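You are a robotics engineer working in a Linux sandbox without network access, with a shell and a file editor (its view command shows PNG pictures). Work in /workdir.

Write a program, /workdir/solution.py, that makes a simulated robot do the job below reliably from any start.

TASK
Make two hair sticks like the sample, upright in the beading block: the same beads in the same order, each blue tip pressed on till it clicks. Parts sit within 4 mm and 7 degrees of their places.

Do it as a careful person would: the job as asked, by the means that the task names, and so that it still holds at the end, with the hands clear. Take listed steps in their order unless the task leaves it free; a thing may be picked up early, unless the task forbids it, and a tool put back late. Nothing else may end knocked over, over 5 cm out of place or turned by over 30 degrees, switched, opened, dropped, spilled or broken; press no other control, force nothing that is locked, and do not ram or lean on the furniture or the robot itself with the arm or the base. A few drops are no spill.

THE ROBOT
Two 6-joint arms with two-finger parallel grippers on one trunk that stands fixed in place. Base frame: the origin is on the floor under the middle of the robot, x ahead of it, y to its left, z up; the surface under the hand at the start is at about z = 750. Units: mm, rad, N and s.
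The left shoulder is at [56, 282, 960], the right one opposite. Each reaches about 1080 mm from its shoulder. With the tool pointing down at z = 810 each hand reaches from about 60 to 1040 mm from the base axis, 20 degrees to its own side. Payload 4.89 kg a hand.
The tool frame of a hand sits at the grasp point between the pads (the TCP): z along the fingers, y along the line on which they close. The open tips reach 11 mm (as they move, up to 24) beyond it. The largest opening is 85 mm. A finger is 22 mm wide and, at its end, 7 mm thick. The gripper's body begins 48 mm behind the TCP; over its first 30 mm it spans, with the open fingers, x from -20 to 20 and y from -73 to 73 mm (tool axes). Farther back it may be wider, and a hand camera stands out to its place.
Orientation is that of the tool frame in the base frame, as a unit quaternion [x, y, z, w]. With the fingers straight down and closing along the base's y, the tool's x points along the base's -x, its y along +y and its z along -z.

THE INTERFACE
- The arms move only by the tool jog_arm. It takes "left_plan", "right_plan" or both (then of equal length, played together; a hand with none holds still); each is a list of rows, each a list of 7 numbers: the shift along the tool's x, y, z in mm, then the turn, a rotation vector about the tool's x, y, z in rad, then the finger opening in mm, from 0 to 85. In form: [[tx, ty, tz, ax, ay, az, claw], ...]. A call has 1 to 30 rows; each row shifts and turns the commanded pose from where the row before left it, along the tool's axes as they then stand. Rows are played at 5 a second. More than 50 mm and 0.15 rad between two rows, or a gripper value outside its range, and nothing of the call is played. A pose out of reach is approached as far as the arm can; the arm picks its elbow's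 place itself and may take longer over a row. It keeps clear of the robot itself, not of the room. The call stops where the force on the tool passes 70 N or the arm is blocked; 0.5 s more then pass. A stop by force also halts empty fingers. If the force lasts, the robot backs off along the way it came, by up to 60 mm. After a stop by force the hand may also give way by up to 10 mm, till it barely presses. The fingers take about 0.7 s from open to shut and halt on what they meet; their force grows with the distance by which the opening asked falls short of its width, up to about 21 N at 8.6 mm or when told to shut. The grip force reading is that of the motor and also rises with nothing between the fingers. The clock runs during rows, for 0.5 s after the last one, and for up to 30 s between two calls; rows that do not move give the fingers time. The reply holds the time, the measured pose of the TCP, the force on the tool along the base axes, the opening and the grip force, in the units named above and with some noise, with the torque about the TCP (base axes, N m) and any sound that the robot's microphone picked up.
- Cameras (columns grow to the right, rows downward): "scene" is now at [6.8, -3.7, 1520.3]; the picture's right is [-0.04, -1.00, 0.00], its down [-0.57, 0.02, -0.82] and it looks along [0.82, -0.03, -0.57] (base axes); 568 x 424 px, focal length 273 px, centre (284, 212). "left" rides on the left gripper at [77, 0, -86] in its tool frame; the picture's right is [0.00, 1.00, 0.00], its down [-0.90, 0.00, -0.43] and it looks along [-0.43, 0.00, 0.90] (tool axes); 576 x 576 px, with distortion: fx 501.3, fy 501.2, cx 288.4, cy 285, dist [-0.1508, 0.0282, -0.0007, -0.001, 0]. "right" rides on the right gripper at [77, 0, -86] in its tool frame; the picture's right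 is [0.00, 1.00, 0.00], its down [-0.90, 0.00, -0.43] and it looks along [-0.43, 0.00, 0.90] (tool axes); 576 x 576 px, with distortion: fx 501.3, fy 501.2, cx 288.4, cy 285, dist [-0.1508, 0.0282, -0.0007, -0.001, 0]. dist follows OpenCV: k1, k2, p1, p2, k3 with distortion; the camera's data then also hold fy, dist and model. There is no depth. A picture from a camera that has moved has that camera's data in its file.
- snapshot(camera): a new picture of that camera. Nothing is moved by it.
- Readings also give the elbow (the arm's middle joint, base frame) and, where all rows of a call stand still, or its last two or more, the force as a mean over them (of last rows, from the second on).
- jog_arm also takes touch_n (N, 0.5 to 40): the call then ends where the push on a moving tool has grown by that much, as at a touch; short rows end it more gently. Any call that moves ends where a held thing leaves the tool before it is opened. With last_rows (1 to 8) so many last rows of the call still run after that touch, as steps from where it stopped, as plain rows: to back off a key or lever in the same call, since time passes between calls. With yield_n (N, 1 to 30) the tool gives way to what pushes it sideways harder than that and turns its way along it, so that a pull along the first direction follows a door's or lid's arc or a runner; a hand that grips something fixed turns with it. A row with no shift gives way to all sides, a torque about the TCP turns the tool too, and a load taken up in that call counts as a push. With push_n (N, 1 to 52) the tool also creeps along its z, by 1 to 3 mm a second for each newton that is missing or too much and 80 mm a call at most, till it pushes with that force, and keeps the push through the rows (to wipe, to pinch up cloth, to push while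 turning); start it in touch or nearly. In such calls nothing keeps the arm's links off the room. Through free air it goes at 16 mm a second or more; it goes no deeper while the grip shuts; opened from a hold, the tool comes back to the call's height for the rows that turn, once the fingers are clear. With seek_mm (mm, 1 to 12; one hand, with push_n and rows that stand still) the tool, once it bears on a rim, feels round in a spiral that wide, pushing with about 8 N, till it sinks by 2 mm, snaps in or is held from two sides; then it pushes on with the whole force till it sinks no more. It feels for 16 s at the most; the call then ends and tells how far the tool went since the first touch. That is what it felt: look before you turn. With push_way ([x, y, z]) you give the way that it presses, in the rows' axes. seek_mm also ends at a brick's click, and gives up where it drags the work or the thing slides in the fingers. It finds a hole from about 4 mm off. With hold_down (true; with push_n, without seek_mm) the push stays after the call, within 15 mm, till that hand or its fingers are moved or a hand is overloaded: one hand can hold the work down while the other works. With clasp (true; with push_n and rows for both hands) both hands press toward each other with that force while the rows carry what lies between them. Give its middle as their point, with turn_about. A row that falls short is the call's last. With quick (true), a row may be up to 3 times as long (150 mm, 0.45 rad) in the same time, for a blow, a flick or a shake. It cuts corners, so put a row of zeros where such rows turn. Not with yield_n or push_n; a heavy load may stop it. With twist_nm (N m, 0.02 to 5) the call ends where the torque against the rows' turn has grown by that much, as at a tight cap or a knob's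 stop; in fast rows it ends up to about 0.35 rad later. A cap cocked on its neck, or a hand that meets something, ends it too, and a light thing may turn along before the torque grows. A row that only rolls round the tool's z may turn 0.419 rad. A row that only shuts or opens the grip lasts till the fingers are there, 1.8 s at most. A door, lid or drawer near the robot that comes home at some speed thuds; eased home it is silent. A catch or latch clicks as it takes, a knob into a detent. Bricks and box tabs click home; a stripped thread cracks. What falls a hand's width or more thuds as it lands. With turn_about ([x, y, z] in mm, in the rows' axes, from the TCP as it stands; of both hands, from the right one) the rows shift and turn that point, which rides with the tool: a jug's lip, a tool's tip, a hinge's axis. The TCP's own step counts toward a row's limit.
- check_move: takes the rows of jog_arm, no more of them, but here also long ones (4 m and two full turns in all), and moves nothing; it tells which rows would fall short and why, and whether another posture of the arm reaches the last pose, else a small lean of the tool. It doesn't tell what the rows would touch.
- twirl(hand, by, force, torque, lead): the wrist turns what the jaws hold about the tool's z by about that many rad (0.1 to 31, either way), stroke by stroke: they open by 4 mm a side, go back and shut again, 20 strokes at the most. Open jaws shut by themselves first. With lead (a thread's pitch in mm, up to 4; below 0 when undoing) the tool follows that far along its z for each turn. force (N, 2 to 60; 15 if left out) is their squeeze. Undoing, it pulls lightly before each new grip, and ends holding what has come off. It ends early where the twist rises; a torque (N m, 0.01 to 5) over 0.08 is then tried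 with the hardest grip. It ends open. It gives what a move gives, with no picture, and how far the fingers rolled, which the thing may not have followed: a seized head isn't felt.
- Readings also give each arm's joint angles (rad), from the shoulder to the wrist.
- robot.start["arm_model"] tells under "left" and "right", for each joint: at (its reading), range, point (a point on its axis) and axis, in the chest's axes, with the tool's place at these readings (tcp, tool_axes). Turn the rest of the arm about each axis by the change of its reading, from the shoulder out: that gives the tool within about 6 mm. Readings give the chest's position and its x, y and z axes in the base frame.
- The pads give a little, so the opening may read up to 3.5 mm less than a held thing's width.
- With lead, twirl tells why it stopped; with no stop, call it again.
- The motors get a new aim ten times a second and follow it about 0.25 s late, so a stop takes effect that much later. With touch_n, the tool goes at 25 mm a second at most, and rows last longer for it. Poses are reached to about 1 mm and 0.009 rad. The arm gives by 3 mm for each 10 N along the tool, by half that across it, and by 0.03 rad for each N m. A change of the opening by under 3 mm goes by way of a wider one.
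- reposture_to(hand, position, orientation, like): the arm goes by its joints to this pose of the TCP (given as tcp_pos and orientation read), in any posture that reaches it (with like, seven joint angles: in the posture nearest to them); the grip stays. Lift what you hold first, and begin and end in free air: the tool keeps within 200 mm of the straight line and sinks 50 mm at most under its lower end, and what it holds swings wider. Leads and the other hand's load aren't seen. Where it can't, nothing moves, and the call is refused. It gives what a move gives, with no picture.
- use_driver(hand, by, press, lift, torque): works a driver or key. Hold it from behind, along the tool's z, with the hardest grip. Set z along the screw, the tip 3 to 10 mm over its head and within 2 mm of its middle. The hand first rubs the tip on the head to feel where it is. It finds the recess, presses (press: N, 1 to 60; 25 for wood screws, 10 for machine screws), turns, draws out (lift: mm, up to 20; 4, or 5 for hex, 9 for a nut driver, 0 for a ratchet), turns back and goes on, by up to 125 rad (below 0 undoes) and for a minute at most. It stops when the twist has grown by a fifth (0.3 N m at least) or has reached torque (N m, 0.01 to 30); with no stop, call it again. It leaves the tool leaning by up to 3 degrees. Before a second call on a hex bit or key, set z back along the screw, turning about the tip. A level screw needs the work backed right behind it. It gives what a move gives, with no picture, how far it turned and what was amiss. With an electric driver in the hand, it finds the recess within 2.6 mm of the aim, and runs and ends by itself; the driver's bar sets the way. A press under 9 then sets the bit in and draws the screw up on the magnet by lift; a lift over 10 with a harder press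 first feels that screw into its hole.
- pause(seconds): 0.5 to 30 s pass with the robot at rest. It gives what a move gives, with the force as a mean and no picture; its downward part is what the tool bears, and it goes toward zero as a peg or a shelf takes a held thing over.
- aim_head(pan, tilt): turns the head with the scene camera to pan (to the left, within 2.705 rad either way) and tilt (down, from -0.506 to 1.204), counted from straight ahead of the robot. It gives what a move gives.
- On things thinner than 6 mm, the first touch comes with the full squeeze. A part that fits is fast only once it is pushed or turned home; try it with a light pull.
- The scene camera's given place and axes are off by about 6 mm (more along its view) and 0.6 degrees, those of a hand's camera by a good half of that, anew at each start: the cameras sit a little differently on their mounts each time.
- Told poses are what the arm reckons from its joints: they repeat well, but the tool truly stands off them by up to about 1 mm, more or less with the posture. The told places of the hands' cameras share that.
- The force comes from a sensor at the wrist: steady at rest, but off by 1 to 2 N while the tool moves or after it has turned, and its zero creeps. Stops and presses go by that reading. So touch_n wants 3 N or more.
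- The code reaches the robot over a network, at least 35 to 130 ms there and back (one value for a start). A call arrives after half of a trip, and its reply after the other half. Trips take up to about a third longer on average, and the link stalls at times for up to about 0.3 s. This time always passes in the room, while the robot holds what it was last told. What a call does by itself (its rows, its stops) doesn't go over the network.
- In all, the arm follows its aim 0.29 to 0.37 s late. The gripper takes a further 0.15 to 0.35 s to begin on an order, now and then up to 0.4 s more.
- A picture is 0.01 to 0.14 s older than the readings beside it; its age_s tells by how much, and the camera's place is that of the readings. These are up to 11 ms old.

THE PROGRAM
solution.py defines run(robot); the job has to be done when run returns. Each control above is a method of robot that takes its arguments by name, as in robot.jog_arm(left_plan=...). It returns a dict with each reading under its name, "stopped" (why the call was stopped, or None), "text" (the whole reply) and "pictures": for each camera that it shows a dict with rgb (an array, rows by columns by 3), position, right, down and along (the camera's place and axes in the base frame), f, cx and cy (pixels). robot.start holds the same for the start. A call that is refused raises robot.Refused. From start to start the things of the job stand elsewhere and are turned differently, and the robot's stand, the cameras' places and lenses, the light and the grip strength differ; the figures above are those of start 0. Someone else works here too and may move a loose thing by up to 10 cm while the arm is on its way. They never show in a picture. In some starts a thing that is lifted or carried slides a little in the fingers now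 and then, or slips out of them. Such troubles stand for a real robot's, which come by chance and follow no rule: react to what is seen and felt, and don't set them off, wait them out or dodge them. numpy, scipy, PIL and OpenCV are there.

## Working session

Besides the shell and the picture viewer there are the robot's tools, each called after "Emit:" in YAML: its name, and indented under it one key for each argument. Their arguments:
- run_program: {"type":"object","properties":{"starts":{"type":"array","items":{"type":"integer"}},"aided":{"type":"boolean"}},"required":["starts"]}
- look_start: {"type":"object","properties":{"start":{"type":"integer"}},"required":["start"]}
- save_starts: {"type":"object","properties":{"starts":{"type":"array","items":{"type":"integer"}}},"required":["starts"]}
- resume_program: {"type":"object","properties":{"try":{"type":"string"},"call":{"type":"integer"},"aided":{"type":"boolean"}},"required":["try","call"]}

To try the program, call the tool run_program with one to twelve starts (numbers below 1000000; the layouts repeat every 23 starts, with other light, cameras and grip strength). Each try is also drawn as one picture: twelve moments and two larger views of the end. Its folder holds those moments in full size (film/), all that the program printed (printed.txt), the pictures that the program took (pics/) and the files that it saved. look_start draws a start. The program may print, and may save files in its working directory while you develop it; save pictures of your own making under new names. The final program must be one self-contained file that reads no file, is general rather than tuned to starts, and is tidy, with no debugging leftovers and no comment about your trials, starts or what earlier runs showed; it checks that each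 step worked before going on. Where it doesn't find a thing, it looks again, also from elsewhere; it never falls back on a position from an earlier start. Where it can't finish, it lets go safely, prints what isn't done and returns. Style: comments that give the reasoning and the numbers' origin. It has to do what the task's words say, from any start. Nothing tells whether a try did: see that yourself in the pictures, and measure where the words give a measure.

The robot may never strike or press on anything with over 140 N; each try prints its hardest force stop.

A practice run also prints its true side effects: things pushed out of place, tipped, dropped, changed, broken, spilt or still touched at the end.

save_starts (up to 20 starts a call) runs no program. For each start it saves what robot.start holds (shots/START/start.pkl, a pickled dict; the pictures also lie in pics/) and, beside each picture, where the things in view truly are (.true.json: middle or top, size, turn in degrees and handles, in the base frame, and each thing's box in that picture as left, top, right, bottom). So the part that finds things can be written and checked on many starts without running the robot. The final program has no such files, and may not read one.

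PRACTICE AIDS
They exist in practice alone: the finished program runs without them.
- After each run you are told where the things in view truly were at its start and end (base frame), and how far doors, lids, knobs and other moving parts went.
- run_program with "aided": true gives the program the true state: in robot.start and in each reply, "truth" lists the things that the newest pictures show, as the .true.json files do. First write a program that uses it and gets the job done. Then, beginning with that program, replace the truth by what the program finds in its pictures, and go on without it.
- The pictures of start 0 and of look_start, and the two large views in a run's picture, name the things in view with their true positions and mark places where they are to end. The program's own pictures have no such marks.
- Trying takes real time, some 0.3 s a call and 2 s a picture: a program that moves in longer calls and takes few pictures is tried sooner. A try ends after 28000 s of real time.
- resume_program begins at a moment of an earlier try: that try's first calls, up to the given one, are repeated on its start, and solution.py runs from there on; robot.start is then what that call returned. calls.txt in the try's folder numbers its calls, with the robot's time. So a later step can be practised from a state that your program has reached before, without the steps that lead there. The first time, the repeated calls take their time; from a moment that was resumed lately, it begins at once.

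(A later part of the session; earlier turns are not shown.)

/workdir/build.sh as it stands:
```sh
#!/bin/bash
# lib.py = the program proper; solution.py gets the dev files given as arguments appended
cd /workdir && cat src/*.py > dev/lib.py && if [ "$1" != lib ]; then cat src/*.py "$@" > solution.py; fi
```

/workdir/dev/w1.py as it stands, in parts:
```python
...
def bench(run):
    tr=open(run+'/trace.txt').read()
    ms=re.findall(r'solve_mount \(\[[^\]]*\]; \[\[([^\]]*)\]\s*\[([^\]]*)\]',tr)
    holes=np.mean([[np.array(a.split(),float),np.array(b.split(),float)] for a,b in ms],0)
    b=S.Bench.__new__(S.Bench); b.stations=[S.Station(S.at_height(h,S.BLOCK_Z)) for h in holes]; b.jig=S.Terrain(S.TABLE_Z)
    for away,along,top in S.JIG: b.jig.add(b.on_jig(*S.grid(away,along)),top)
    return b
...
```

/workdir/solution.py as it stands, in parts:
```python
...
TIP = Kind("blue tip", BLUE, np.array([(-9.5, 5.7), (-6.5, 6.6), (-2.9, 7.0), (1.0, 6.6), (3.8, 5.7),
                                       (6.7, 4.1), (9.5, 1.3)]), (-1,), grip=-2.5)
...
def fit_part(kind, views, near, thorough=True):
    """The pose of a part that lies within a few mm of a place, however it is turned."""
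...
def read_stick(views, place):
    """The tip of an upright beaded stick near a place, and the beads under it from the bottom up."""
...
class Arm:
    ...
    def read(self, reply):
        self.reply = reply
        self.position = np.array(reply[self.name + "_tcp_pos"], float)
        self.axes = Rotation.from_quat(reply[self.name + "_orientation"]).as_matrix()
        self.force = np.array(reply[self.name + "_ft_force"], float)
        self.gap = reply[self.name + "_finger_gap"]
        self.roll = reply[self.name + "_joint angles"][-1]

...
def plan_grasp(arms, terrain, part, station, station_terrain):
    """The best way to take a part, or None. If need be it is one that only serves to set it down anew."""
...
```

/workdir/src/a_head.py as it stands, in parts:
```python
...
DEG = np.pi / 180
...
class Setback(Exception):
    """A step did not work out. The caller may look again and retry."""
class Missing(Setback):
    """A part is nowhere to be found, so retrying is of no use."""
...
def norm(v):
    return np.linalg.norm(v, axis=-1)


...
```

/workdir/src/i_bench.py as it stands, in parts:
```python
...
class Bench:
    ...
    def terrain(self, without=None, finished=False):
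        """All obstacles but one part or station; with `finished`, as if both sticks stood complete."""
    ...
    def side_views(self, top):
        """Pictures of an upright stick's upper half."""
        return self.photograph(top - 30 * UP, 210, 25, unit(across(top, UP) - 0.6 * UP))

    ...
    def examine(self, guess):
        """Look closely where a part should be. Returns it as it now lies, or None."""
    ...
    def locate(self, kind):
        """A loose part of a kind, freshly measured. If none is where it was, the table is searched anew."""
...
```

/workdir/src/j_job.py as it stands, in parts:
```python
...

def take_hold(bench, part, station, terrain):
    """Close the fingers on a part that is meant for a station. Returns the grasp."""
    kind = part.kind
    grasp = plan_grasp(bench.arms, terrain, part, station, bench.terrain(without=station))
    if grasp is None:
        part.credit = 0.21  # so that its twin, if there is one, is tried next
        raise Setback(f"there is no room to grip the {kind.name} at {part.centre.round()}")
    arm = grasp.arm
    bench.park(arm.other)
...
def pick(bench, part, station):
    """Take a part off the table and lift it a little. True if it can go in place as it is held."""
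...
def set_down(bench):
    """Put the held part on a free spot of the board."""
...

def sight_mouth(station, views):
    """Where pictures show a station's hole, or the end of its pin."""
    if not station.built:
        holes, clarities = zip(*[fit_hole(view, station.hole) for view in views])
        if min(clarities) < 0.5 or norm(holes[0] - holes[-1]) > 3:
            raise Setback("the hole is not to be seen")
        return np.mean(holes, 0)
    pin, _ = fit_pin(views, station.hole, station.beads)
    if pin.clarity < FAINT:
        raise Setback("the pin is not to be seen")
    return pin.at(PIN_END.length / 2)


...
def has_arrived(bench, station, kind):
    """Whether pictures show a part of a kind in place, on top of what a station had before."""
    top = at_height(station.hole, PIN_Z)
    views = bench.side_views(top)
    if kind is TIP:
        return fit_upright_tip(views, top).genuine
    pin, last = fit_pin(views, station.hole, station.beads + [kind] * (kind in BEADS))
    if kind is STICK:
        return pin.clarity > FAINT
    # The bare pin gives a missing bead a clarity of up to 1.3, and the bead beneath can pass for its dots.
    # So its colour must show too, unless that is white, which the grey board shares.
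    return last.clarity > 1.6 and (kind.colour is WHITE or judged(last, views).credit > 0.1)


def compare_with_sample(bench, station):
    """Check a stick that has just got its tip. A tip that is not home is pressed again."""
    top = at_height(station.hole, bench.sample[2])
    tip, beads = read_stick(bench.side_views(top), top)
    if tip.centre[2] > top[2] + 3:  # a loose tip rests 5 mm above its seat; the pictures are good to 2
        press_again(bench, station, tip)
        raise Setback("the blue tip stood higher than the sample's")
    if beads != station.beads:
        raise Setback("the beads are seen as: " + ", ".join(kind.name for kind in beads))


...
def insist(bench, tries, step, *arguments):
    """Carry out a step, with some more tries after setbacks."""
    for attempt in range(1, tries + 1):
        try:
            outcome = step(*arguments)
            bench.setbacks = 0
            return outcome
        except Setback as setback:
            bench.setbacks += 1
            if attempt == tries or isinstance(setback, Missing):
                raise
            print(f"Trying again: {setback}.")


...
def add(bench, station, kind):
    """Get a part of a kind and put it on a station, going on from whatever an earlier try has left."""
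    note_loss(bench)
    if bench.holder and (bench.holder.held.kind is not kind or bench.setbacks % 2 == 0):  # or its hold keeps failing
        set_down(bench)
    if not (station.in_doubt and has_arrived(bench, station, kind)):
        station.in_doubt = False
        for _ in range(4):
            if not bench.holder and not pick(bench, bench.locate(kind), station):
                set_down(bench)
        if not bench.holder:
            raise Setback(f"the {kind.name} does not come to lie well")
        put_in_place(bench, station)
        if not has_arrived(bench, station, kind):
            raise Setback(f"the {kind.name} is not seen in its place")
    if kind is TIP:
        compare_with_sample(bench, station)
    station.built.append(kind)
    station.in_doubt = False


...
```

```bash
cd /workdir && cat src/h_plan.py src/i_bench.py
```

```text
# ---------------------------------------------------------------------------
# Choosing how to hold a thing, and how to put it in place
# ---------------------------------------------------------------------------
@dataclass
class Station:
    """A hole of the block, with what stands in it."""
    hole: np.ndarray
    built: list = field(default_factory=list)  # kinds, from the stick up
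    name: str = ""
    in_doubt: bool = False  # the next part was brought here, and may or may not be in place

    @property
    def beads(self):
        return [kind for kind in self.built if kind in BEADS]

    @property
    def mouth(self):
        """Where the next thing's lower end begins to go in or on."""
        return at_height(self.hole, PIN_Z if self.built else BLOCK_Z)

    @property
    def depth(self):
        """How far down it goes from there."""
        return PIN_Z - STACK_Z - sum(kind.length for kind in self.beads) if self.built else HOLE_DEPTH


@dataclass
class Grasp:
    arm: Arm
    position: np.ndarray
    axes: np.ndarray
    opening: float
    width: float
    held: Part  # in the tool frame
    final: bool  # whether the part can go in place as it is then held
    cost: float  # under 2 for a roomy grasp, over 4 for one that is not final

    LIFT = 36.0

    @property
    def above(self):
        return self.position + self.LIFT * across(UP, self.axes[:, 1])


@dataclass
class Delivery:
    axes: np.ndarray
    lookouts: np.ndarray  # two tool positions from which the mouth is seen past the fingers
    depth: float  # how far the hand can follow the thing down


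def in_tool(part, position, axes):
    return Part(part.kind, (part.centre - position) @ axes, part.axis @ axes)


def righted(axes, held):
    """The tool axes nearest to the given ones that bring a held part upright."""
    axis = axes @ held.axis
    return turn(unit(np.cross(axis, UP)) * np.arccos(np.clip(axis[..., 2:], -1, 1))) @ axes


def over(mouth, axes, held):
    """The tool's position with the held part's lower end at a mouth."""
    return mouth - axes @ held.at(-held.kind.length / 2)


def plan_delivery(arm, terrain, station, held):
    """From which side to bring a held part to a station; None if it cannot be done."""
    if abs(held.axis[1]) > 0.5:  # held by its ends
        return None
    lean = np.arctan2(held.axis[0], -held.axis[2])
    closing = heading(np.arange(0, 360, 6) * DEG)
    axes = righted(tool_axes(closing, np.full(len(closing), lean)), held)
    start = over(station.mouth, axes, held)
    # The flatter the hand lies, the farther it must draw back to have the mouth in the picture, clear of the fingers.
    back = 20 + 150 * max(-lean - 46 * DEG, 0) if held.kind is STICK else 36 + 75 * max(lean - 38 * DEG, 0)
    behind = start + 14 * UP - back * across(axes[..., 2], UP)
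    lookouts = np.stack([behind + 30 * closing, behind - 30 * closing], 1)
    hand = hand_points(2 * held.kind.radius, 2 * held.kind.radius + SLACK)
    good = np.all([arm.can_stand(terrain, position, axes, hand, 8)
                   for position in (lookouts[:, 0], lookouts[:, 1], start + 14 * UP, start)], 0)
    depths = np.linspace(0, station.depth + 3, 9)
    free = np.cumprod([arm.can_stand(terrain, start - depth * UP, axes, hand, 8) for depth in depths[1:]], 0)
    depth = depths[free.sum(0)]
    cost = arm.effort(start + 14 * UP, axes) - depth / 25
    cost[~good | (depth < min(station.depth, 40 if held.kind is STICK else 16))] = np.inf
    best = np.argmin(cost)
    return Delivery(axes[best], lookouts[best], depth[best]) if cost[best] < np.inf else None


def grips(part):
    """Tool axes for gripping a part, and the lean at which each then holds it upright (NaN: by its ends)."""
    round_it = circle(np.zeros(3), part.axis, 1.0, 48)[:-1]
    if abs(part.axis[2]) < 0.99:  # the two level directions must be among them
        level = unit(np.cross(part.axis, UP))
        round_it = turn(np.outer(np.arange(0, 360, 7.5) * DEG, part.axis)) @ level
    closing = np.concatenate([round_it] + [[part.axis, -part.axis]] * (part.kind is not STICK))
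    which, lean = grid(np.flatnonzero(abs(closing[:, 2]) < np.sin(32 * DEG)), np.arange(-46, 55, 4) * DEG)
    axes = tool_axes(closing[which], lean)
    axis = part.axis @ axes
    if part.kind in BEADS:  # either end may be on top
        axis *= np.where(axis[:, 2:] > 0, -1, 1)
    return axes, axis, np.where(abs(axis[:, 1]) > 0.5, np.nan, np.arctan2(axis[:, 0], -axis[:, 2]))


def plan_grasp(arms, terrain, part, station, station_terrain):
    """The best way to take a part, or None. If need be it is one that only serves to set it down anew."""
    variants = [(part, part.kind.grip)]
    if part.kind is STICK:  # by the shaft or the pin
        variants += [(part, height) for height in (0, 40, -25, 60, -50)]
    else:  # a little askew; the pads will square it up
        askew = unit(circle(part.axis, part.axis, np.tan(10 * DEG), 6)[1:])
        variants += [(replace(part, axis=axis), part.kind.grip) for axis in askew]
    for variant, height in variants:
        if grasp := best_grasp(arms, terrain, variant, height, station, station_terrain):
            return grasp
    return None


def best_grasp(arms, terrain, part, height, station, station_terrain):
    """The best grasp of a part at a height above its centre, or None."""
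    kind, spot = part.kind, part.at(height)
    axes, held_axes, upright_lean = grips(part)
    by_ends = np.isnan(upright_lean)
    widths = np.where(by_ends, kind.length, 2 * np.interp(height, *kind.profile.T))
    # A stick goes in with the camera under the hand, where it sees the point. At 38 degrees
    # the other way the camera looks right down a bead's bore, and measures its place best.
    ideal, least, most = np.array((-46, -58, -40) if kind is STICK else (38, 20, 66)) * DEG
    final = (upright_lean > least) & (upright_lean < most) & (height == kind.grip)
    base_cost = (np.where(final, 5 * (upright_lean - ideal) ** 2, 4.0) + 1.5 * by_ends + 3 * abs(axes[:, 2, 1])
                 + ~final * (1 + axes[:, 2, 2]))
    base_cost += sum(1.5 * (abs(axes[..., 1] @ closing) > np.cos(20 * DEG)) for closing in part.tried)

    # A leaning pad reaches down to a low part with one corner only. Take as much of the pad as there is room for.
    cost, positions, openings = np.full(len(axes), np.inf), np.zeros((len(axes), 3)), np.zeros(len(axes))
    in_reach = np.any([arm.posture(spot - 30 * axes[..., 2], axes).stretch < STRETCH_LIMIT + 15 for arm in arms], 0)
    clearances = ((SLACK, 8, 0), (SLACK, 3, 0.3), (8, 2, 0.8), (5, 1, 1.6))
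    for width, (slack, margin, tightness) in itertools.product(set(widths), clearances):
        some = np.flatnonzero((widths == width) & in_reach)
        tips = np.concatenate([box_points(hand_boxes(width + gap)[0], 3) for gap in (0, slack)])
        offsets = placed(tips, np.zeros(3), axes[some]).astype(np.float32)
        for inset, corner in itertools.product((6, 4.5, 3.5, 2.8, 2.2), (0, 0.5, 1)):
            on_pad = np.zeros((len(some), 3)) + (0, 0, finger_reach(width) - inset)
            on_pad[:, 0] = -np.sign(axes[some, 2, 0]) * corner * (PAD_HALF_WIDTH - inset - 0.5)
            tool = np.where(by_ends[some, None], part.centre, spot) - dot(axes[some], on_pad[:, None])
            price = base_cost[some] + tightness + 8 / inset ** 2 + 0.1 * corner
            better = price < cost[some]
            for stride in (23, 1):  # a few points rule out most
                room = terrain.headroom(offsets[better, ::stride] + tool[better, None], margin)
                better[better] = room.min(1) > 0.7
            for table, value in ((cost, price), (positions, tool), (openings, np.full(len(some), width + slack))):
                table[some[better]] = value[better]

    options, above = [], positions + Grasp.LIFT * across(UP, axes[..., 1])
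    for arm, opening, (margin, tightness) in itertools.product(arms, set(openings) - {0}, ((6, 0), (2, 1.5))):
        some = np.flatnonzero(openings == opening)
        some = some[arm.can_stand(terrain, positions[some], axes[some], hand_points(opening, fingertips=False), margin)]
        some = some[arm.can_stand(terrain, above[some], axes[some], hand_points(opening), margin)]
        prices = (cost[some] + tightness + arm.effort(positions[some], axes[some]) + 0.3 * arm.parked
                  + 0.5 * terrain.hides(spot, above[some] + axes[some] @ CAMERA_PLACE, 10, 5))
        options += [(price + extra, arm, k, extra == 0 and final[k])
                    for price, k in zip(prices, some) for extra in (0, 4)]

    deliverable = {}
    for price, arm, k, direct in sorted(options, key=lambda option: option[0]):
        held = replace(in_tool(part, positions[k], axes[k]), axis=held_axes[k])
        key = arm, np.round(upright_lean[k] / (2 * DEG))
        if direct and key not in deliverable:
            deliverable[key] = plan_delivery(arm, station_terrain, station, held) is not None
        if not direct or deliverable[key]:
            return Grasp(arm, positions[k], axes[k], openings[k], widths[k], held, direct, price)
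    return None


def plan_set_down(arm, terrain, spots):
    """A pose that leaves the held part at one of some free spots, well placed for the next grip."""
    held = arm.held
    facing, lean = grid(np.arange(0, 360, 10) * DEG, np.arange(-46, 47, 2) * DEG)
    axes = tool_axes(heading(facing), lean)
    axis = axes @ held.axis
    tilt = np.arccos(np.clip(abs(axis[:, 2]) if held.kind in BEADS else axis[:, 2], -1, 1)) / DEG
    centre_height = held.kind.extent(axis, -UP)
    fingers = placed(box_points(hand_boxes(arm.gap)[0], 40) - held.centre, np.zeros(3), axes)
    drop = np.maximum(1 - fingers[..., 2].min(1) - centre_height, 0)
    for spot in spots:
        # Standing is best. A lying thing is gripped from its upper end, so that end should face the arm.
        lying = 2.5 + abs(tilt - 90) / 5 - axis @ across(arm.shoulder - spot, UP)
        positions = spot + (centre_height + drop)[:, None] * UP - axes @ held.centre
        cost = (lying if held.kind is STICK else np.minimum(lying, tilt / 6)) + drop / 1.5 + arm.effort(positions, axes)
        good = (arm.can_stand(terrain, positions, axes, hand_points(arm.gap + SLACK, fingertips=False), 4)
                & arm.can_stand(terrain, positions + Grasp.LIFT * UP, axes, arm.bulk, 4)
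                & (terrain.headroom(placed(held.surface[::5], positions, axes), 8).min(1) > -0.5)
                & (cost < cost.min() + 1.2))
        if good.any():
            best = np.flatnonzero(good)[np.argmin(cost[good])]
            return positions[best], axes[best]
    raise Setback(f"there is no free spot for the {held.kind.name}")


# ---------------------------------------------------------------------------
# What is where on the table
# ---------------------------------------------------------------------------
# The jig as boxes round the block's centre: ranges away from the robot and along the block, and the top.
JIG = ([((-160, 90), (-230, 230), BOARD_Z), ((-30, 30), (-70, 70), BLOCK_Z),
        ((-39, 39), (-21, 21), BOARD_Z + 10), ((-21, 21), (-79, 79), BOARD_Z + 10)]  # cleats
       + [((x - 13, x + 13), (y - 4.5, y + 4.5), BOARD_Z + 17) for x in (-130, -83) for y in (-1, 49)])  # rests
SAFE_Z = 965.0  # nothing stands taller than a finished stick on its stand
UNSEEN_Z = 870.0  # what no picture covers is taken to be as tall as a cup
# Where the cameras look, relative to the block, and from how far.
OVERVIEW = [(-330, 400, 600), (-40, 300, 450), (-350, 0, 600), (-110, 0, 420), (50, 30, 370),
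            (-40, -280, 450), (-330, -400, 600)]


class Bench:
    """The robot's knowledge of the table, and the looking that keeps it fresh."""

    def __init__(self, robot):
        self.arms = left, right = Arm(robot, "left"), Arm(robot, "right")
        left.other, right.other = right, left
        self.stations = []
        self.loose = []  # parts seen lying about; some may prove to be look-alikes
        self.let_downs = []  # supposed parts that a close look did not bear out
        self.clutter = np.zeros((0, 3))  # points on all other things
        self.unseen = np.ones(Terrain.SHAPE, bool)
        self.sample = None  # the centre of the sample's tip
        self.jig = Terrain(TABLE_Z)
        self.setbacks = 0  # since the last step that went well

    @property
    def holder(self):
        return next((arm for arm in self.arms if arm.held), None)

    def on_jig(self, away, along, z=TABLE_Z):
        """Base-frame points from coordinates round the block's centre."""
        right, left = (station.hole for station in self.stations)
        lengthwise = across(left - right, UP)
        return (at_height((left + right) / 2, z) + np.multiply.outer(along, lengthwise)
                + np.multiply.outer(away, np.cross(lengthwise, UP)))

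    def terrain(self, without=None, finished=False):
        """All obstacles but one part or station; with `finished`, as if both sticks stood complete."""
        if self.sample is None:
            return Terrain(SAFE_Z)
        terrain = Terrain(np.maximum(self.jig.heights, self.unseen * UNSEEN_Z))
        terrain.scatter(self.clutter, 1)
        # Glass and cloth show up only in patches, so tall things get a wide berth.
        strange = (self.clutter[:, 2] > BLOCK_Z) & (norm((self.clutter - self.sample)[:, :2]) > 45)
        terrain.scatter(self.clutter[strange], 15)
        terrain.add(self.sample, self.sample[2] + 12, 14)
        for part in self.loose:
            if part is not without and part.credit > 0.2 and not (finished and part.kind is STICK):
                terrain.add(part.surface, part.top, 1)
        for station in self.stations:
            full = finished or station.in_doubt or TIP in station.built
            if station is not without and (station.built or full):
                terrain.add(station.hole, PIN_Z + 16 * full, 8)
                terrain.add(station.hole, PIN_Z - (8 if full else station.depth), 13 + 5 * finished)
        return terrain

    def park(self, arm):
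        if not arm.parked:
            arm.travel(self.terrain(), *arm.parking)

    def photograph(self, target, distance, spread, wanted=-UP, failures=0):
        """Three pictures of a target, by the arm that is better placed; from farther off where need be."""
        terrain = self.terrain()
        failures += self.setbacks
        if failures:  # look from elsewhere, and from another side each time
            wanted = unit(wanted + 0.3 * heading(2.4 * failures))
        options = []
        for farther in (1, 1.3, 1.7):
            for arm in self.arms:
                cost, positions, axes = arm.viewpoint(terrain, target, distance * farther, spread * farther, wanted)
                cost += 0.3 * arm.parked + 2 * (farther - 1) - arm.side * target[1] / 600
                options.append((cost, arm, positions, axes))
            cost, arm, positions, axes = min(options, key=lambda option: option[0])
            if cost < 1:
                break
        if positions is None:
            raise Setback(f"no camera can get a view of {target.round()}")
        self.park(arm.other)
        views = []
        for position in positions:
            arm.travel(terrain, position, axes, OPEN)
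            views.append(arm.look())
        return views

    # The first look round.

    def find_block(self):
        """The block's holes, roughly, from high above the table."""
        for x, y in itertools.product((620, 720, 480), (60, -200, 300)):
            arm = self.arms[y < 0]
            self.park(arm.other)
            arm.travel(self.terrain(), np.array([x, y, 1060.0]), tool_axes(np.array([0.0, 1, 0]), 0), OPEN)
            holes = see_holes(arm.look())
            if holes is not None:
                return holes
        raise Setback("the beading block is not to be seen")

    def calibrate(self, arm, middle):
        """Calibrate an arm's camera by rolling it about its line of sight to the block. Returns the holes."""
        terrain = self.terrain()
        outward = across(middle - arm.shoulder, UP)
        swerve, slant, roll = np.radians(grid((-30, 0, 30), range(14, 45, 10), range(0, 360, 15)))
        sight = np.sin(slant)[:, None] * (turn(np.outer(swerve, UP)) @ outward) - np.outer(np.cos(slant), UP)
        right = across(heading(roll), sight)
        choices = np.stack([right, np.cross(sight, right), sight], -1) @ CAMERA_AXES
        poses = []
        for distance, count in ((330, 4), (460, 2)):  # two distances tell a turned camera from a shifted one
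            positions, axes = arm.outlooks(terrain, middle, distance + 15 * self.setbacks, choices)
            rolls = arm.posture(positions[:, 0], axes).roll
            for wanted in np.linspace(-2.4, 2.4, count) * count / 4 if len(axes) else []:
                best = np.argmin(abs(rolls - wanted) + 3 * (axes @ CAMERA_AXES[2])[:, 2])
                poses.append((rolls[best], positions[best, 0], axes[best]))
        self.park(arm.other)
        seen = []
        for _, position, axes in sorted(poses, key=lambda pose: pose[0]):
            arm.travel(terrain, position, axes, OPEN)
            view = arm.look()
            holes = see_holes(view)
            if holes is not None:
                seen.append((view, holes))
        if len(seen) < 3:
            raise Setback(f"the {arm.name} camera does not see the block's holes well")
        mount, holes, misfit = solve_mount(seen)
        if misfit > 0.5:
            raise Setback(f"the {arm.name} camera's pictures of the block do not agree")
        wood = np.median([view.colours(np.linspace(*holes, 12)[2:-2], 2) for view, _ in seen], (0, 1))
        arm.mount, arm.balance = mount, arm.balance * LIGHT_WOOD * wood[1] / wood
        return holes

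    def set_up(self):
        middle = self.find_block().mean(0)
        holes = np.mean([self.calibrate(arm, middle) for arm in self.arms], 0)
        self.stations = [Station(at_height(hole, BLOCK_Z), name=f"the {side} hair stick")
                         for hole, side in zip(holes, ("right", "left"))]
        for away, along, top in JIG:
            self.jig.add(self.on_jig(*grid(away, along)), top)

    def mark_seen(self, views):
        x, y = np.indices(Terrain.SHAPE)[:, ::10, ::10] + Terrain.CORNER[:, None, None] + 5
        table = np.stack([x, y, np.full_like(x, TABLE_Z)], -1)
        self.unseen &= ~np.all([view.shows(table) for view in views], 0).repeat(10, 0).repeat(10, 1)

    def cover(self, target, distance):
        views = self.photograph(target, distance, 35)
        self.take_stock(views, BEADS + [TIP, STICK])
        self.clutter = np.concatenate([self.clutter, relief(views, self.jig, SAFE_Z)])
        self.mark_seen(views)

    def survey(self):
        """Photograph the table round the block: the loose parts, and all that is in the way."""
        for away, along, distance in OVERVIEW[::-1]:
            self.cover(self.on_jig(away, along), distance)
        # The fingers hide two corners of each picture; fill in what they hid on and round the board.
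        work_area = self.on_jig(*grid(np.arange(-250, 151, 25), np.arange(-350, 351, 25)))
        for _ in range(4):
            gaps = work_area[self.unseen[self.jig.cells(work_area)]]
            if len(gaps):
                self.cover(gaps[np.argmax((norm(gaps[:, None] - gaps) < 120).sum(1))], 370)
        self.clutter = self.off_parts(self.clutter, 9)

    def find_sample(self):
        """The sample has the only tip that stands high up. It is sought over the board's quarters, then beyond."""
        for along, away in itertools.product((130, -130, 330, -330), (40, -160)):
            views = self.photograph(self.on_jig(away, along, STACK_Z), 330, 35)
            tips = [fit_upright_tip([view for view in views if view.shows(spot)] or views, spot)
                    for spot in sightings(TIP, views, STACK_Z + 10, SAFE_Z)]
            if any(tip.genuine for tip in tips):
                self.sample = max(tips, key=lambda tip: tip.promise).centre
                return
        raise Setback("the sample is not to be seen")

    def side_views(self, top):
        """Pictures of an upright stick's upper half."""
        return self.photograph(top - 30 * UP, 210, 25, unit(across(top, UP) - 0.6 * UP))

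    def read_sample(self):
        """The sample's beads from the collar up."""
        tip, beads = read_stick(self.side_views(self.sample), self.sample)
        if abs(tip.bottom - sum(kind.length for kind in beads) - STACK_Z) > 4:
            raise Setback("the sample's beads are not all to be made out")
        self.sample = tip.centre
        return beads

    # Keeping track of the loose parts.

    def take_stock(self, views, kinds):
        """Note what may be loose parts in pictures from afar."""
        for kind in kinds:
            for part in loose_parts(kind, views, self.jig, False):
                if kind is not STICK:  # from afar its height is vague: slide it along the line of sight to the ground
                    sight = part.centre - np.mean([view.place for view in views], 0)
                    part.centre = part.centre - sight / sight[2] * np.clip(self.room_under(part), -12, 12)
                self.note(part)

    def note(self, part):
        """Keep the best sighting of each thing, but none of what has three times proved to be no part."""
        same = [other for other in self.loose if other.overlaps(part)]
        if part.credit > 0.15 and all(other.promise < part.promise for other in same) and self.doubts(part) < 3:
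            self.loose = [other for other in self.loose if other not in same] + [part]

    def doubts(self, part):
        return sum(other.overlaps(part) for other in self.let_downs)

    def room_under(self, part):
        return self.jig.headroom(at_height(part.centre, part.bottom), 1)

    def can_rest(self, part):
        """Whether a supposed part neither floats nor is sunk in the table or the jig."""
        room = self.jig.headroom(part.surface, 1)
        return part.bottom > TABLE_Z - 4 and room.min() < 14 and np.median(room) > -1

    def look_round(self, place, kind, distance=370, wanted=-UP):
        self.take_stock(self.photograph(at_height(place, TABLE_Z), distance, 35, wanted), [kind])

    def off_parts(self, points, margin):
        """Of the points found by matching, those that are not on parts; their own shapes stand in for these."""
        parts, halos = Terrain(TABLE_Z), Terrain(TABLE_Z)
        for part in self.loose:
            if part.credit > 0.2:
                parts.add(part.surface, part.top + 9, margin)
                halos.add(part.surface, part.top + 1, margin + 3 + 2 * self.setbacks)
        points = points[parts.headroom(points, 0) > 0]
        numbers = clusters(points)  # a bright edge gets a halo of specks; a real thing reaches farther out
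        return points[np.isin(numbers, numbers[halos.headroom(points, 0) > 0])]

    def examine(self, guess):
        """Look closely where a part should be. Returns it as it now lies, or None."""
        kind = guess.kind
        try:
            views = self.photograph(guess.at(kind.grip / 2), 240 if kind is STICK else 185, 42,
                                    failures=self.doubts(guess))
        finally:  # even if it cannot be looked at, the next try goes to another guess
            self.loose.remove(guess)
        parts = [part for part in loose_parts(kind, views, self.jig, True) if part.genuine and self.can_rest(part)]
        part = max((part for part in parts if part.overlaps(guess)), key=lambda part: part.clarity, default=None)
        for seen in parts:
            self.note(seen)
        if part is None:
            self.let_downs.append(guess)
            if guess.promise > 0.5:  # it was there, so it has been moved or has rolled off
                self.look_round(guess.centre, kind)
            return None
        if kind is not STICK and (abs(part.axis[2]) if kind in BEADS else part.axis[2]) > np.cos(11 * DEG):
            part.axis = UP  # so nearly upright that it must stand on its face
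        room = self.room_under(part)
        if -4 < room < 2:  # it rests on the ground, whose height is known better than its own
            part.centre = part.centre - room * UP
        part.tried = guess.tried
        self.map_surroundings(part, views)
        return part

    def map_surroundings(self, part, views):
        """Replace what is known of a part's neighbourhood by what close pictures show."""
        def close(points):
            return (norm((points - part.centre)[:, :2]) < 55) & np.all([view.shows(points) for view in views], 0)

        if self.setbacks:  # a false or stale sighting may be what is in the way
            neighbours = [other for other in self.loose if other is not part and close(other.surface).any()]
            self.loose = [other for other in self.loose if other not in neighbours]
            self.take_stock(views, dict.fromkeys(other.kind for other in neighbours))
        self.loose = [other for other in self.loose if not other.overlaps(part)] + [part]
        self.mark_seen(views)
        fresh = relief(views, self.jig, BLOCK_Z + 10)
        stale = close(self.clutter) & (self.clutter[:, 2] < BLOCK_Z)
        self.clutter = self.off_parts(np.concatenate([self.clutter[~stale], fresh[fresh[:, 2] < BLOCK_Z]]), 5)
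        if part.kind is not STICK and self.setbacks < 2:  # it is a guess, and may be what leaves no room
            self.clutter = np.concatenate([self.clutter, hidden_stretches(self.clutter, part)])

    def locate(self, kind):
        """A loose part of a kind, freshly measured. If none is where it was, the table is searched anew."""
        searches = [(self.on_jig(away, along), kind, distance, unit([0, slant, -1]))
                    for slant in (0, 0.35, -0.35)  # from above, then from both sides
                    for away, along, distance in sorted(OVERVIEW, key=lambda view: view[2])]
        while searches:
            guesses = [part for part in self.loose if part.kind is kind]
            if not guesses:
                self.look_round(*searches.pop(0))
                continue
            guess = max(guesses, key=lambda part: part.promise)
            if kind is STICK:  # the one beside the block goes first, while nothing stands in the hand's way
                guess = min(guesses, key=lambda part: (part.promise < guess.promise / 4,
                                                       norm(part.centre - self.on_jig(0, 0))))
            if part := self.examine(guess):
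                return part
        raise Missing(f"no loose {kind.name} is to be seen")

    def free_spots(self, arm, terrain):
        """Roomy places on the board to set a thing down, the nearest to an arm first."""
        spots = self.on_jig(*grid(np.arange(-135, -20, 15), np.arange(-205, 206, 15)), BOARD_Z)
        room = cv2.distanceTransform((terrain.heights < BOARD_Z + 1).astype(np.uint8), cv2.DIST_L2, 5)
        room = room[terrain.cells(spots)]
        order = np.argsort(norm(spots - arm.position) / 12 + norm(spots - arm.shoulder) / 12 - np.minimum(room, 55))
        return spots[order[room[order] > 28]][::3]
```

```bash
cd /workdir && cat src/a_head.py src/f_terrain.py dev/q2.py dev/q3.py dev/skid.py
```

```text
"""Make two beaded hair sticks like the sample, upright in the beading block.

1. Find the block, and calibrate each hand camera on the block's two holes.
2. Photograph the table: loose parts, the sample's order of beads, what stands about.
3. Stand the sticks in the holes, thread the beads, press the tips on till they snap.
4. Check both sticks against the sample.

The pins lie at the edge of the arms' reach, so the tool nearly always leans.
Every grasp is chosen together with the pose in which the thing is put in
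place. One arm works while the other waits at its side.

Units are mm, rad and N, in the base frame unless said otherwise. A pose is a
position and a 3 x 3 matrix whose columns are the tool's axes.
"""
import copy
import itertools
from dataclasses import dataclass, field, replace
from functools import cached_property

import cv2
import numpy as np
from scipy.optimize import least_squares
from scipy.spatial import KDTree
from scipy.spatial.transform import Rotation

UP = np.array([0.0, 0.0, 1.0])
DEG = np.pi / 180

# ---------------------------------------------------------------------------
# The things' sizes, measured in close pictures. Their places are always seen.
# ---------------------------------------------------------------------------
TABLE_Z = 750.0
BOARD_Z = TABLE_Z + 8
BLOCK_Z = BOARD_Z + 52
HOLE_PITCH = 80.0
HOLE_DEPTH = 44.0
HOLE_RIMS = [(7.0, 0.0), (4.6, 3.0)]  # radius and depth of the countersink's two edges

# Along a stick, from its wooden point to the end of its brass pin.
COLLAR_END = 110.0
STICK_LENGTH = 169.0
STACK_Z = BLOCK_Z - HOLE_DEPTH + COLLAR_END  # where a standing stick's first bead rests
PIN_Z = BLOCK_Z - HOLE_DEPTH + STICK_LENGTH


class Setback(Exception):
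    """A step did not work out. The caller may look again and retry."""


class Missing(Setback):
    """A part is nowhere to be found, so retrying is of no use."""


# ---------------------------------------------------------------------------
# Geometry. Most functions take single vectors as well as stacks of them.
# ---------------------------------------------------------------------------
def norm(v):
    return np.linalg.norm(v, axis=-1)


def unit(v):
    v = np.asarray(v, float)
    return v / np.maximum(norm(v), 1e-9)[..., None]


def dot(a, b):
    return (a * b).sum(-1)


def across(v, axis):
    """The unit vector nearest to v that is square to a unit axis."""
    return unit(v - dot(v, axis)[..., None] * axis)


def heading(angle):
    return np.stack([np.cos(angle), np.sin(angle), np.zeros_like(angle)], -1)


def at_height(point, z):
    return np.array([point[0], point[1], z], float)


def turn(rotvec):
    return Rotation.from_rotvec(rotvec).as_matrix()


def rotvec(matrix):
    return Rotation.from_matrix(matrix).as_rotvec()


def tool_axes(closing, lean):
    """Tool axes with the fingers closing along `closing`.

    At lean 0 the fingers point as far down as they can. A positive lean brings
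    the camera above the fingers, a negative one under the hand.
    """
    down = across(-UP, closing)
    lean = np.asarray(lean)[..., None]
    z = np.cos(lean) * down + np.sin(lean) * np.cross(closing, down)
    y = np.broadcast_to(closing, z.shape)
    return np.stack([np.cross(y, z), y, z], -1)


def grid(*values):
    """All combinations of the values, as one flat array for each argument."""
    return [m.ravel() for m in np.meshgrid(*values, indexing="ij")]


# ---------------------------------------------------------------------------
# What the arms must keep clear of
# ---------------------------------------------------------------------------
def widen(heights, radius):
    return cv2.dilate(heights, cv2.getStructuringElement(cv2.MORPH_ELLIPSE, (2 * radius + 1,) * 2))


class Terrain:
    """The height of everything within the arms' reach, on a 1 mm grid.

    With heights alone, the way straight up from a free pose is always free.
    """
    CORNER = np.array([200.0, -800.0])
    SHAPE = (1100, 1600)

    def __init__(self, heights):
        self.heights = np.broadcast_to(heights, self.SHAPE).astype(np.float32, order="C")
        self.widened = {}

    def add(self, corners, top, radius=0.0):
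        """Raise the ground to `top` within `radius` of the convex hull of some points."""
        mask = np.zeros(self.SHAPE, np.uint8)
        cells = np.round(np.atleast_2d(corners)[:, :2] - self.CORNER)[:, ::-1].astype(np.int32)
        hull = cv2.convexHull(np.ascontiguousarray(cells))
        cv2.fillConvexPoly(mask, hull, 1)
        if radius:
            cv2.polylines(mask, [np.repeat(hull, 2, 0)], True, 1, int(round(2 * radius)))
        self.heights = np.maximum(self.heights, mask * np.float32(top))
        self.widened.clear()

    def scatter(self, points, radius):
        """Raise the ground to each of many points, `radius` round it."""
        spots = np.zeros(self.SHAPE, np.float32)
        np.maximum.at(spots, self.cells(points), points[:, 2])
        self.heights = np.maximum(self.heights, widen(spots, radius))
        self.widened.clear()

    def cells(self, points):
        index = np.clip(np.rint(points[..., :2] - self.CORNER).astype(int), 0, np.array(self.SHAPE) - 1)
        return index[..., 0], index[..., 1]

    def headroom(self, points, margin):
        """How far points lie above all that is within `margin` of them sideways."""
        if margin not in self.widened:
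            self.widened[margin] = widen(self.heights, margin)
        return points[..., 2] - self.widened[margin][self.cells(points)]

    def hides(self, points, cameras, beyond, margin):
        """Whether the sight of points is barred, by something more than `beyond` mm from them."""
        rays = cameras - points
        steps = np.arange(beyond, norm(rays).max(initial=beyond + 1), 4.0)[:, None]
        return self.headroom(points[..., None, :] + unit(rays)[..., None, :] * steps, margin).min(-1) < 0


def clusters(points):
    """A number for each point, shared by those that hang together when seen from above."""
    patches = Terrain(0)
    patches.scatter(points, 2)
    return cv2.connectedComponents((patches.heights > 0).astype(np.uint8))[1][patches.cells(points)]


def hidden_stretches(points, part):
    """Where long thin things, such as brushes, must go on beside or under a part that they lead up to."""
    def distance(cloud):
        return norm((cloud - part.centre)[:, :2]) - part.kind.radius

    points = points[distance(points) < 40]
    numbers, stretches = clusters(points), [points[:0]]
    for cluster in (points[numbers == number] for number in set(numbers)):
        if len(cluster) > 100 and distance(cluster).min() < 10:
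            middle = cluster.mean(0)
            _, (length, width), (way, _) = np.linalg.svd((cluster - middle)[:, :2], full_matrices=False)
            line = middle + np.outer(np.arange(-60, 61), [*way, 0])
            stretches.append(line[(distance(line) < 8) & (length > 2.5 * width)])
    return np.concatenate(stretches)


def relief(views, ground, top):
    """Points on whatever stands on the ground, by matching pictures taken side by side.

    Each picture is laid flat on the table. A point above the table then lies
    differently in each, by a shift and a scale that tell its height. It counts where
    that height fits far better than the bare ground does, and its neighbours agree.
    """
    middle = np.mean([view.on_plane(view.middle, TABLE_Z) for view in views], 0)
    cell = 2 / views[0].scale(middle)
    beneath = TABLE_Z * (1 - np.linspace(0.15, 1, 12) ** 2)  # past the table's edge, down to the floor
    levels = np.r_[TABLE_Z, BOARD_Z, beneath, np.arange(TABLE_Z - 2 * cell, top, 2 * cell)]
    corner = middle - (160 * cell, 160 * cell, 0)
    on_table = corner + cell * np.stack([*np.meshgrid(range(320), range(320)), np.zeros((320, 320))], -1)
    # Local contrast on a log scale does not depend on the exposure. Hidden pixels are NaN.
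    flats = [np.where(view.shows(on_table)[..., None],
                      np.log((view.colours(on_table, 1) + 20) / (view.colours(on_table, 5) + 20)), np.nan)
             for view in views]
    patch = np.ones((3, 3), np.uint8)
    clouds = []
    for view, own in zip(views, flats):
        slope = (view.place - on_table) / (view.place[2] - TABLE_Z)
        costs = np.zeros((len(levels), 320, 320), np.float32)
        for (k, z), (other, theirs) in itertools.product(enumerate(levels), zip(views, flats)):
            if other is not view:
                t, u = ((z - TABLE_Z) / (v.place[2] - TABLE_Z) for v in (view, other))
                shift = (t * (view.place - corner) - u * (other.place - corner))[:2] / cell
                moved = cv2.warpAffine(theirs, np.c_[(1 - t) * np.eye(2), shift] / (1 - u), (320, 320),
                                       flags=cv2.INTER_LINEAR | cv2.WARP_INVERSE_MAP, borderValue=np.nan)
                costs[k] += blur(cv2.transform(abs(moved - own), np.ones((1, 3)) / 3), 1.5) / (len(views) - 1)
        bare = np.min([cost + (ground.headroom(on_table + (z - TABLE_Z) * slope, 1) > 0.5)
                       for z, cost in zip(levels, costs) if z <= BOARD_Z], 0)
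        costs = np.nan_to_num(costs, nan=1.0)
        height = levels[costs.argmin(0)]
        wanted = np.maximum(0.55 * bare - 0.003, 0.85 * bare - 0.016)  # glossy things never match fully
        sure = cv2.erode((costs.min(0) < wanted).astype(np.uint8), patch) > 0
        sure &= cv2.morphologyEx(height, cv2.MORPH_GRADIENT, patch) < 5 * cell
        clouds.append((on_table + (height - TABLE_Z)[..., None] * slope)[sure])
    confirmed = [cloud[KDTree(np.concatenate(clouds[:n] + clouds[n + 1:])).query(cloud)[0] < 2.5 * cell]
                 for n, cloud in enumerate(clouds)]
    points = np.concatenate(confirmed)
    room = ground.headroom(points, 4 if cell < 1.2 else 10)  # matching fattens all edges
    on_block = points[:, 2] - ground.headroom(points, 14) > BLOCK_Z - 1  # its streaky grain matches badly
    return points[np.where(on_block, points[:, 2] > BLOCK_Z + 25, room > 3 * cell)]


import sys; sys.path.insert(0,'/workdir/dev')
from replay import *
import lib as S
from lib import *
out=[]
for run in sorted(sum([glob.glob(f'/workdir/runs/0{n}_*') for n in (21,23,24,32)],[])):
    for m in re.finditer(r'\[(\d+)\] fit_upright_tip blue tip c=\[([^\]]*)\].*?cl=([\d.]+)',open(run+'/trace.txt').read()):
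        n=int(m[1])
        if n<200 or (n%2 and '278' not in run): continue
        vs=[getview(S,run,n-k) for k in (4,2,0)]; f=fit_part(TIP,vs,np.array(m[2].split(),float))
        out.append((run[-12:],n,float(m[3]),f.clarity,np.degrees(np.arccos(f.axis[2])),f.centre))
print(len(out),np.percentile([o[4] for o in out],[50,90,95]),np.percentile([o[2] for o in out],[5,10,50]))
for o in sorted(out,key=lambda o:-o[4])[:9]: print(o[0],o[1],'%.2f %.2f tilt %.0f'%o[2:5],o[5])
import sys,time; sys.path.insert(0,'/workdir/dev')
from replay import *
import lib as S
from lib import *
K={k.name:k for k in BEADS+[TIP,STICK]}
def load(run,n):
    d=pickle.load(open(f'/tmp/bench_{run}_{n}.pkl','rb')); start=pickle.load(open(f'/workdir/runs/{run}/log.pkl','rb'))[1]
    b=Bench(types.SimpleNamespace(start=start)); b.stations=[Station(h,[K[k] for k in bl]) for h,bl in zip(d['holes'],d['built'])]
    b.clutter,b.unseen,b.sample,b.jig=d['clutter'],d['unseen'],d['sample'],Terrain(d['jig']); b.loose=[Part(K[p[0]],*p[1:]) for p in d['loose']]
    for a in b.arms: a.aim=a.parking; a.position=a.parking[0]
    return b
if __name__=='__main__':
    b=load('032_start279',444)
    for p in b.loose: print(p.kind.name,p.centre,'%.2f %.2f'%(p.clarity,p.credit))
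    p=min(b.loose,key=lambda p:norm(p.centre-(918,17,763))); t=b.terrain(without=p)
    h=t.heights[500:880,560:1000]; im=cv2.applyColorMap(np.clip((h-750)**.6*10.5,0,255).astype(np.uint8),cv2.COLORMAP_TURBO); cv2.circle(im,(817-560,718-500),12,(255,255,255)); cv2.imwrite('/tmp/m.png',cv2.resize(im[::-1,::-1],None,fx=1.8,fy=1.8,interpolation=0))


# ---- dev: misaim the first press at each station, to exercise the recovery
_trim=trim; _seen=[]
def trim(arm, mouth):
    _trim(arm, mouth)
    if all(norm(mouth-m)>30 for m in _seen):
        _seen.append(mouth); lean=np.degrees(np.arctan2(arm.held.axis[0],-arm.held.axis[2]))
        k=int(mouth[0]*100)%3
        off=(3.5,4.5,5.5)[k]*(1 if lean>35 or len(_seen)==1 else -1)
        arm.line(arm.aim[0]+UP+off*across(arm.axes[:,2],UP)); print('MISAIM',off,'lean %.0f'%lean,'x %.0f'%arm.held.centre[0])
```

```bash
cd /workdir && cp solution.py /tmp/solution_pre033.py && python3 - <<'EOF'
import re
def sub(path, old, new):
    s=open(path).read(); assert s.count(old)==1,(path,old,s.count(old)); open(path,'w').write(s.replace(old,new))
sub('src/a_head.py','''class Missing(Setback):
    """A part is nowhere to be found, so retrying is of no use."""''','''class DeadEnd(Setback):
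    """A setback that retrying cannot mend."""''')
sub('src/i_bench.py','raise Missing(','raise DeadEnd(')
sub('src/j_job.py','isinstance(setback, Missing)','isinstance(setback, DeadEnd)')
sub('src/j_job.py','''    tip, beads = read_stick(bench.side_views(top), top)
    if tip.centre[2]''','''    views = bench.side_views(top)
    tip, beads = read_stick(views, top)
    askew = fit_part(TIP, views, tip.centre)
    if askew.axis[2] < np.cos(25 * DEG) and askew.clarity > tip.clarity + 0.4:  # straight ones show under 10 degrees
        raise DeadEnd("the blue tip sits crooked")
    if tip.centre[2]''')
sub('src/j_job.py','''def take_hold(bench, part, station, terrain):''','''def first_to_go(bench, part, station):
    """The part itself or, if it is wedged in among other loose parts, the nearest of these that can be gripped."""
    def distance(other):
        return norm(other.centre - part.centre)

    for other in sorted(bench.loose, key=distance):
        if distance(other) > 50:  # two beads with room for a finger between them
            break
        if plan_grasp(bench.arms, bench.terrain(without=other), other, station, bench.terrain(without=station)):
            return part if other is part else bench.examine(other) or part
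    return part


def take_hold(bench, part, station, terrain):''')
sub('src/j_job.py','''def sight_mouth(station, views):''','''def fetch(bench, kind, station):
    """Get a part of a kind into the fingers, held so that it can go on a station."""
    for _ in range(4):
        part = bench.locate(kind)
        if bench.setbacks > 1:  # by now its twin has been tried too
            part = first_to_go(bench, part, station)
        if pick(bench, part, station) and part.kind is kind:
            return
        set_down(bench)
    raise Setback(f"the {kind.name} does not come to lie well")


def sight_mouth(station, views):''')
sub('src/j_job.py','''        for _ in range(4):
            if not bench.holder and not pick(bench, bench.locate(kind), station):
                set_down(bench)
        if not bench.holder:
            raise Setback(f"the {kind.name} does not come to lie well")
''','''        if not bench.holder:
            fetch(bench, kind, station)
''')
EOF
./build.sh lib; awk 'length>120' src/*.py; cat runs/032_start279/printed.txt | head -60; cat dev/q1.py
```

```text
[93] The sample, from the collar up: red bead, white bead, green bead, yellow bead
[215] Trying again: the red bead is no longer where it was.
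[297] Trying again: the right arm did not arrive: stopped in row 19 (right hand): the held thing left the tool; the commanded pose is now the measured one.
[320] Trying again: the right arm did not arrive: stopped in row 15 (right hand): the held thing left the tool; the commanded pose is now the measured one.
[334] Trying again: there is no room to grip the green bead at [ 824. -167.  767.].
[340] Trying again: there is no room to grip the green bead at [ 823. -167.  767.].
[346] Trying again: there is no room to grip the green bead at [ 824. -167.  767.].
[352] Trying again: there is no room to grip the green bead at [ 824. -167.  767.].
[358] Trying again: there is no room to grip the green bead at [ 824. -167.  767.].
[364] Trying again: there is no room to grip the green bead at [ 824. -167.  767.].
[370] Trying again: there is no room to grip the green bead at [ 824. -167.  767.].
[427] Trying again: the right arm did not arrive: stopped in row 14 (right hand): the held thing left the tool; the commanded pose is now the measured one.
[443] Trying again: there is no room to grip the white bead at [918.  16. 763.].
[457] Trying again: there is no room to grip the white bead at [918.  17. 763.].
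[463] Trying again: there is no room to grip the white bead at [918.  17. 763.].
[469] Trying again: there is no room to grip the white bead at [918.  16. 763.].
[475] Trying again: there is no room to grip the white bead at [918.  16. 763.].
[481] Trying again: there is no room to grip the white bead at [918.  16. 763.].
[487] Trying again: there is no room to grip the white bead at [918.  16. 763.].
[493] Trying again: there is no room to grip the white bead at [918.  16. 763.].
[500] Not done: the right hair stick: there is no room to grip the green bead at [ 824. -167.  767.].
[500] Not done: the left hair stick: there is no room to grip the white bead at [918.  16. 763.].
[500] calls 500 cpu 303 19:04 19:33
import sys; sys.path.insert(0,'/workdir/dev')
from replay import *
n=int(sys.argv[2]); M,fr=replay('/workdir/runs/'+sys.argv[1],n); b=fr['make_sticks']['bench']
pickle.dump(dict(holes=[s.hole for s in b.stations],built=[[k.name for k in s.built] for s in b.stations],clutter=b.clutter,unseen=b.unseen,sample=b.sample,jig=b.jig.heights,
 loose=[(p.kind.name,p.centre,p.axis,p.clarity,p.credit,p.hollowness) for p in b.loose],mounts=[(a.mount,a.balance) for a in b.arms]),open(f'/tmp/bench_{sys.argv[1]}_{n}.pkl','wb'))
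```

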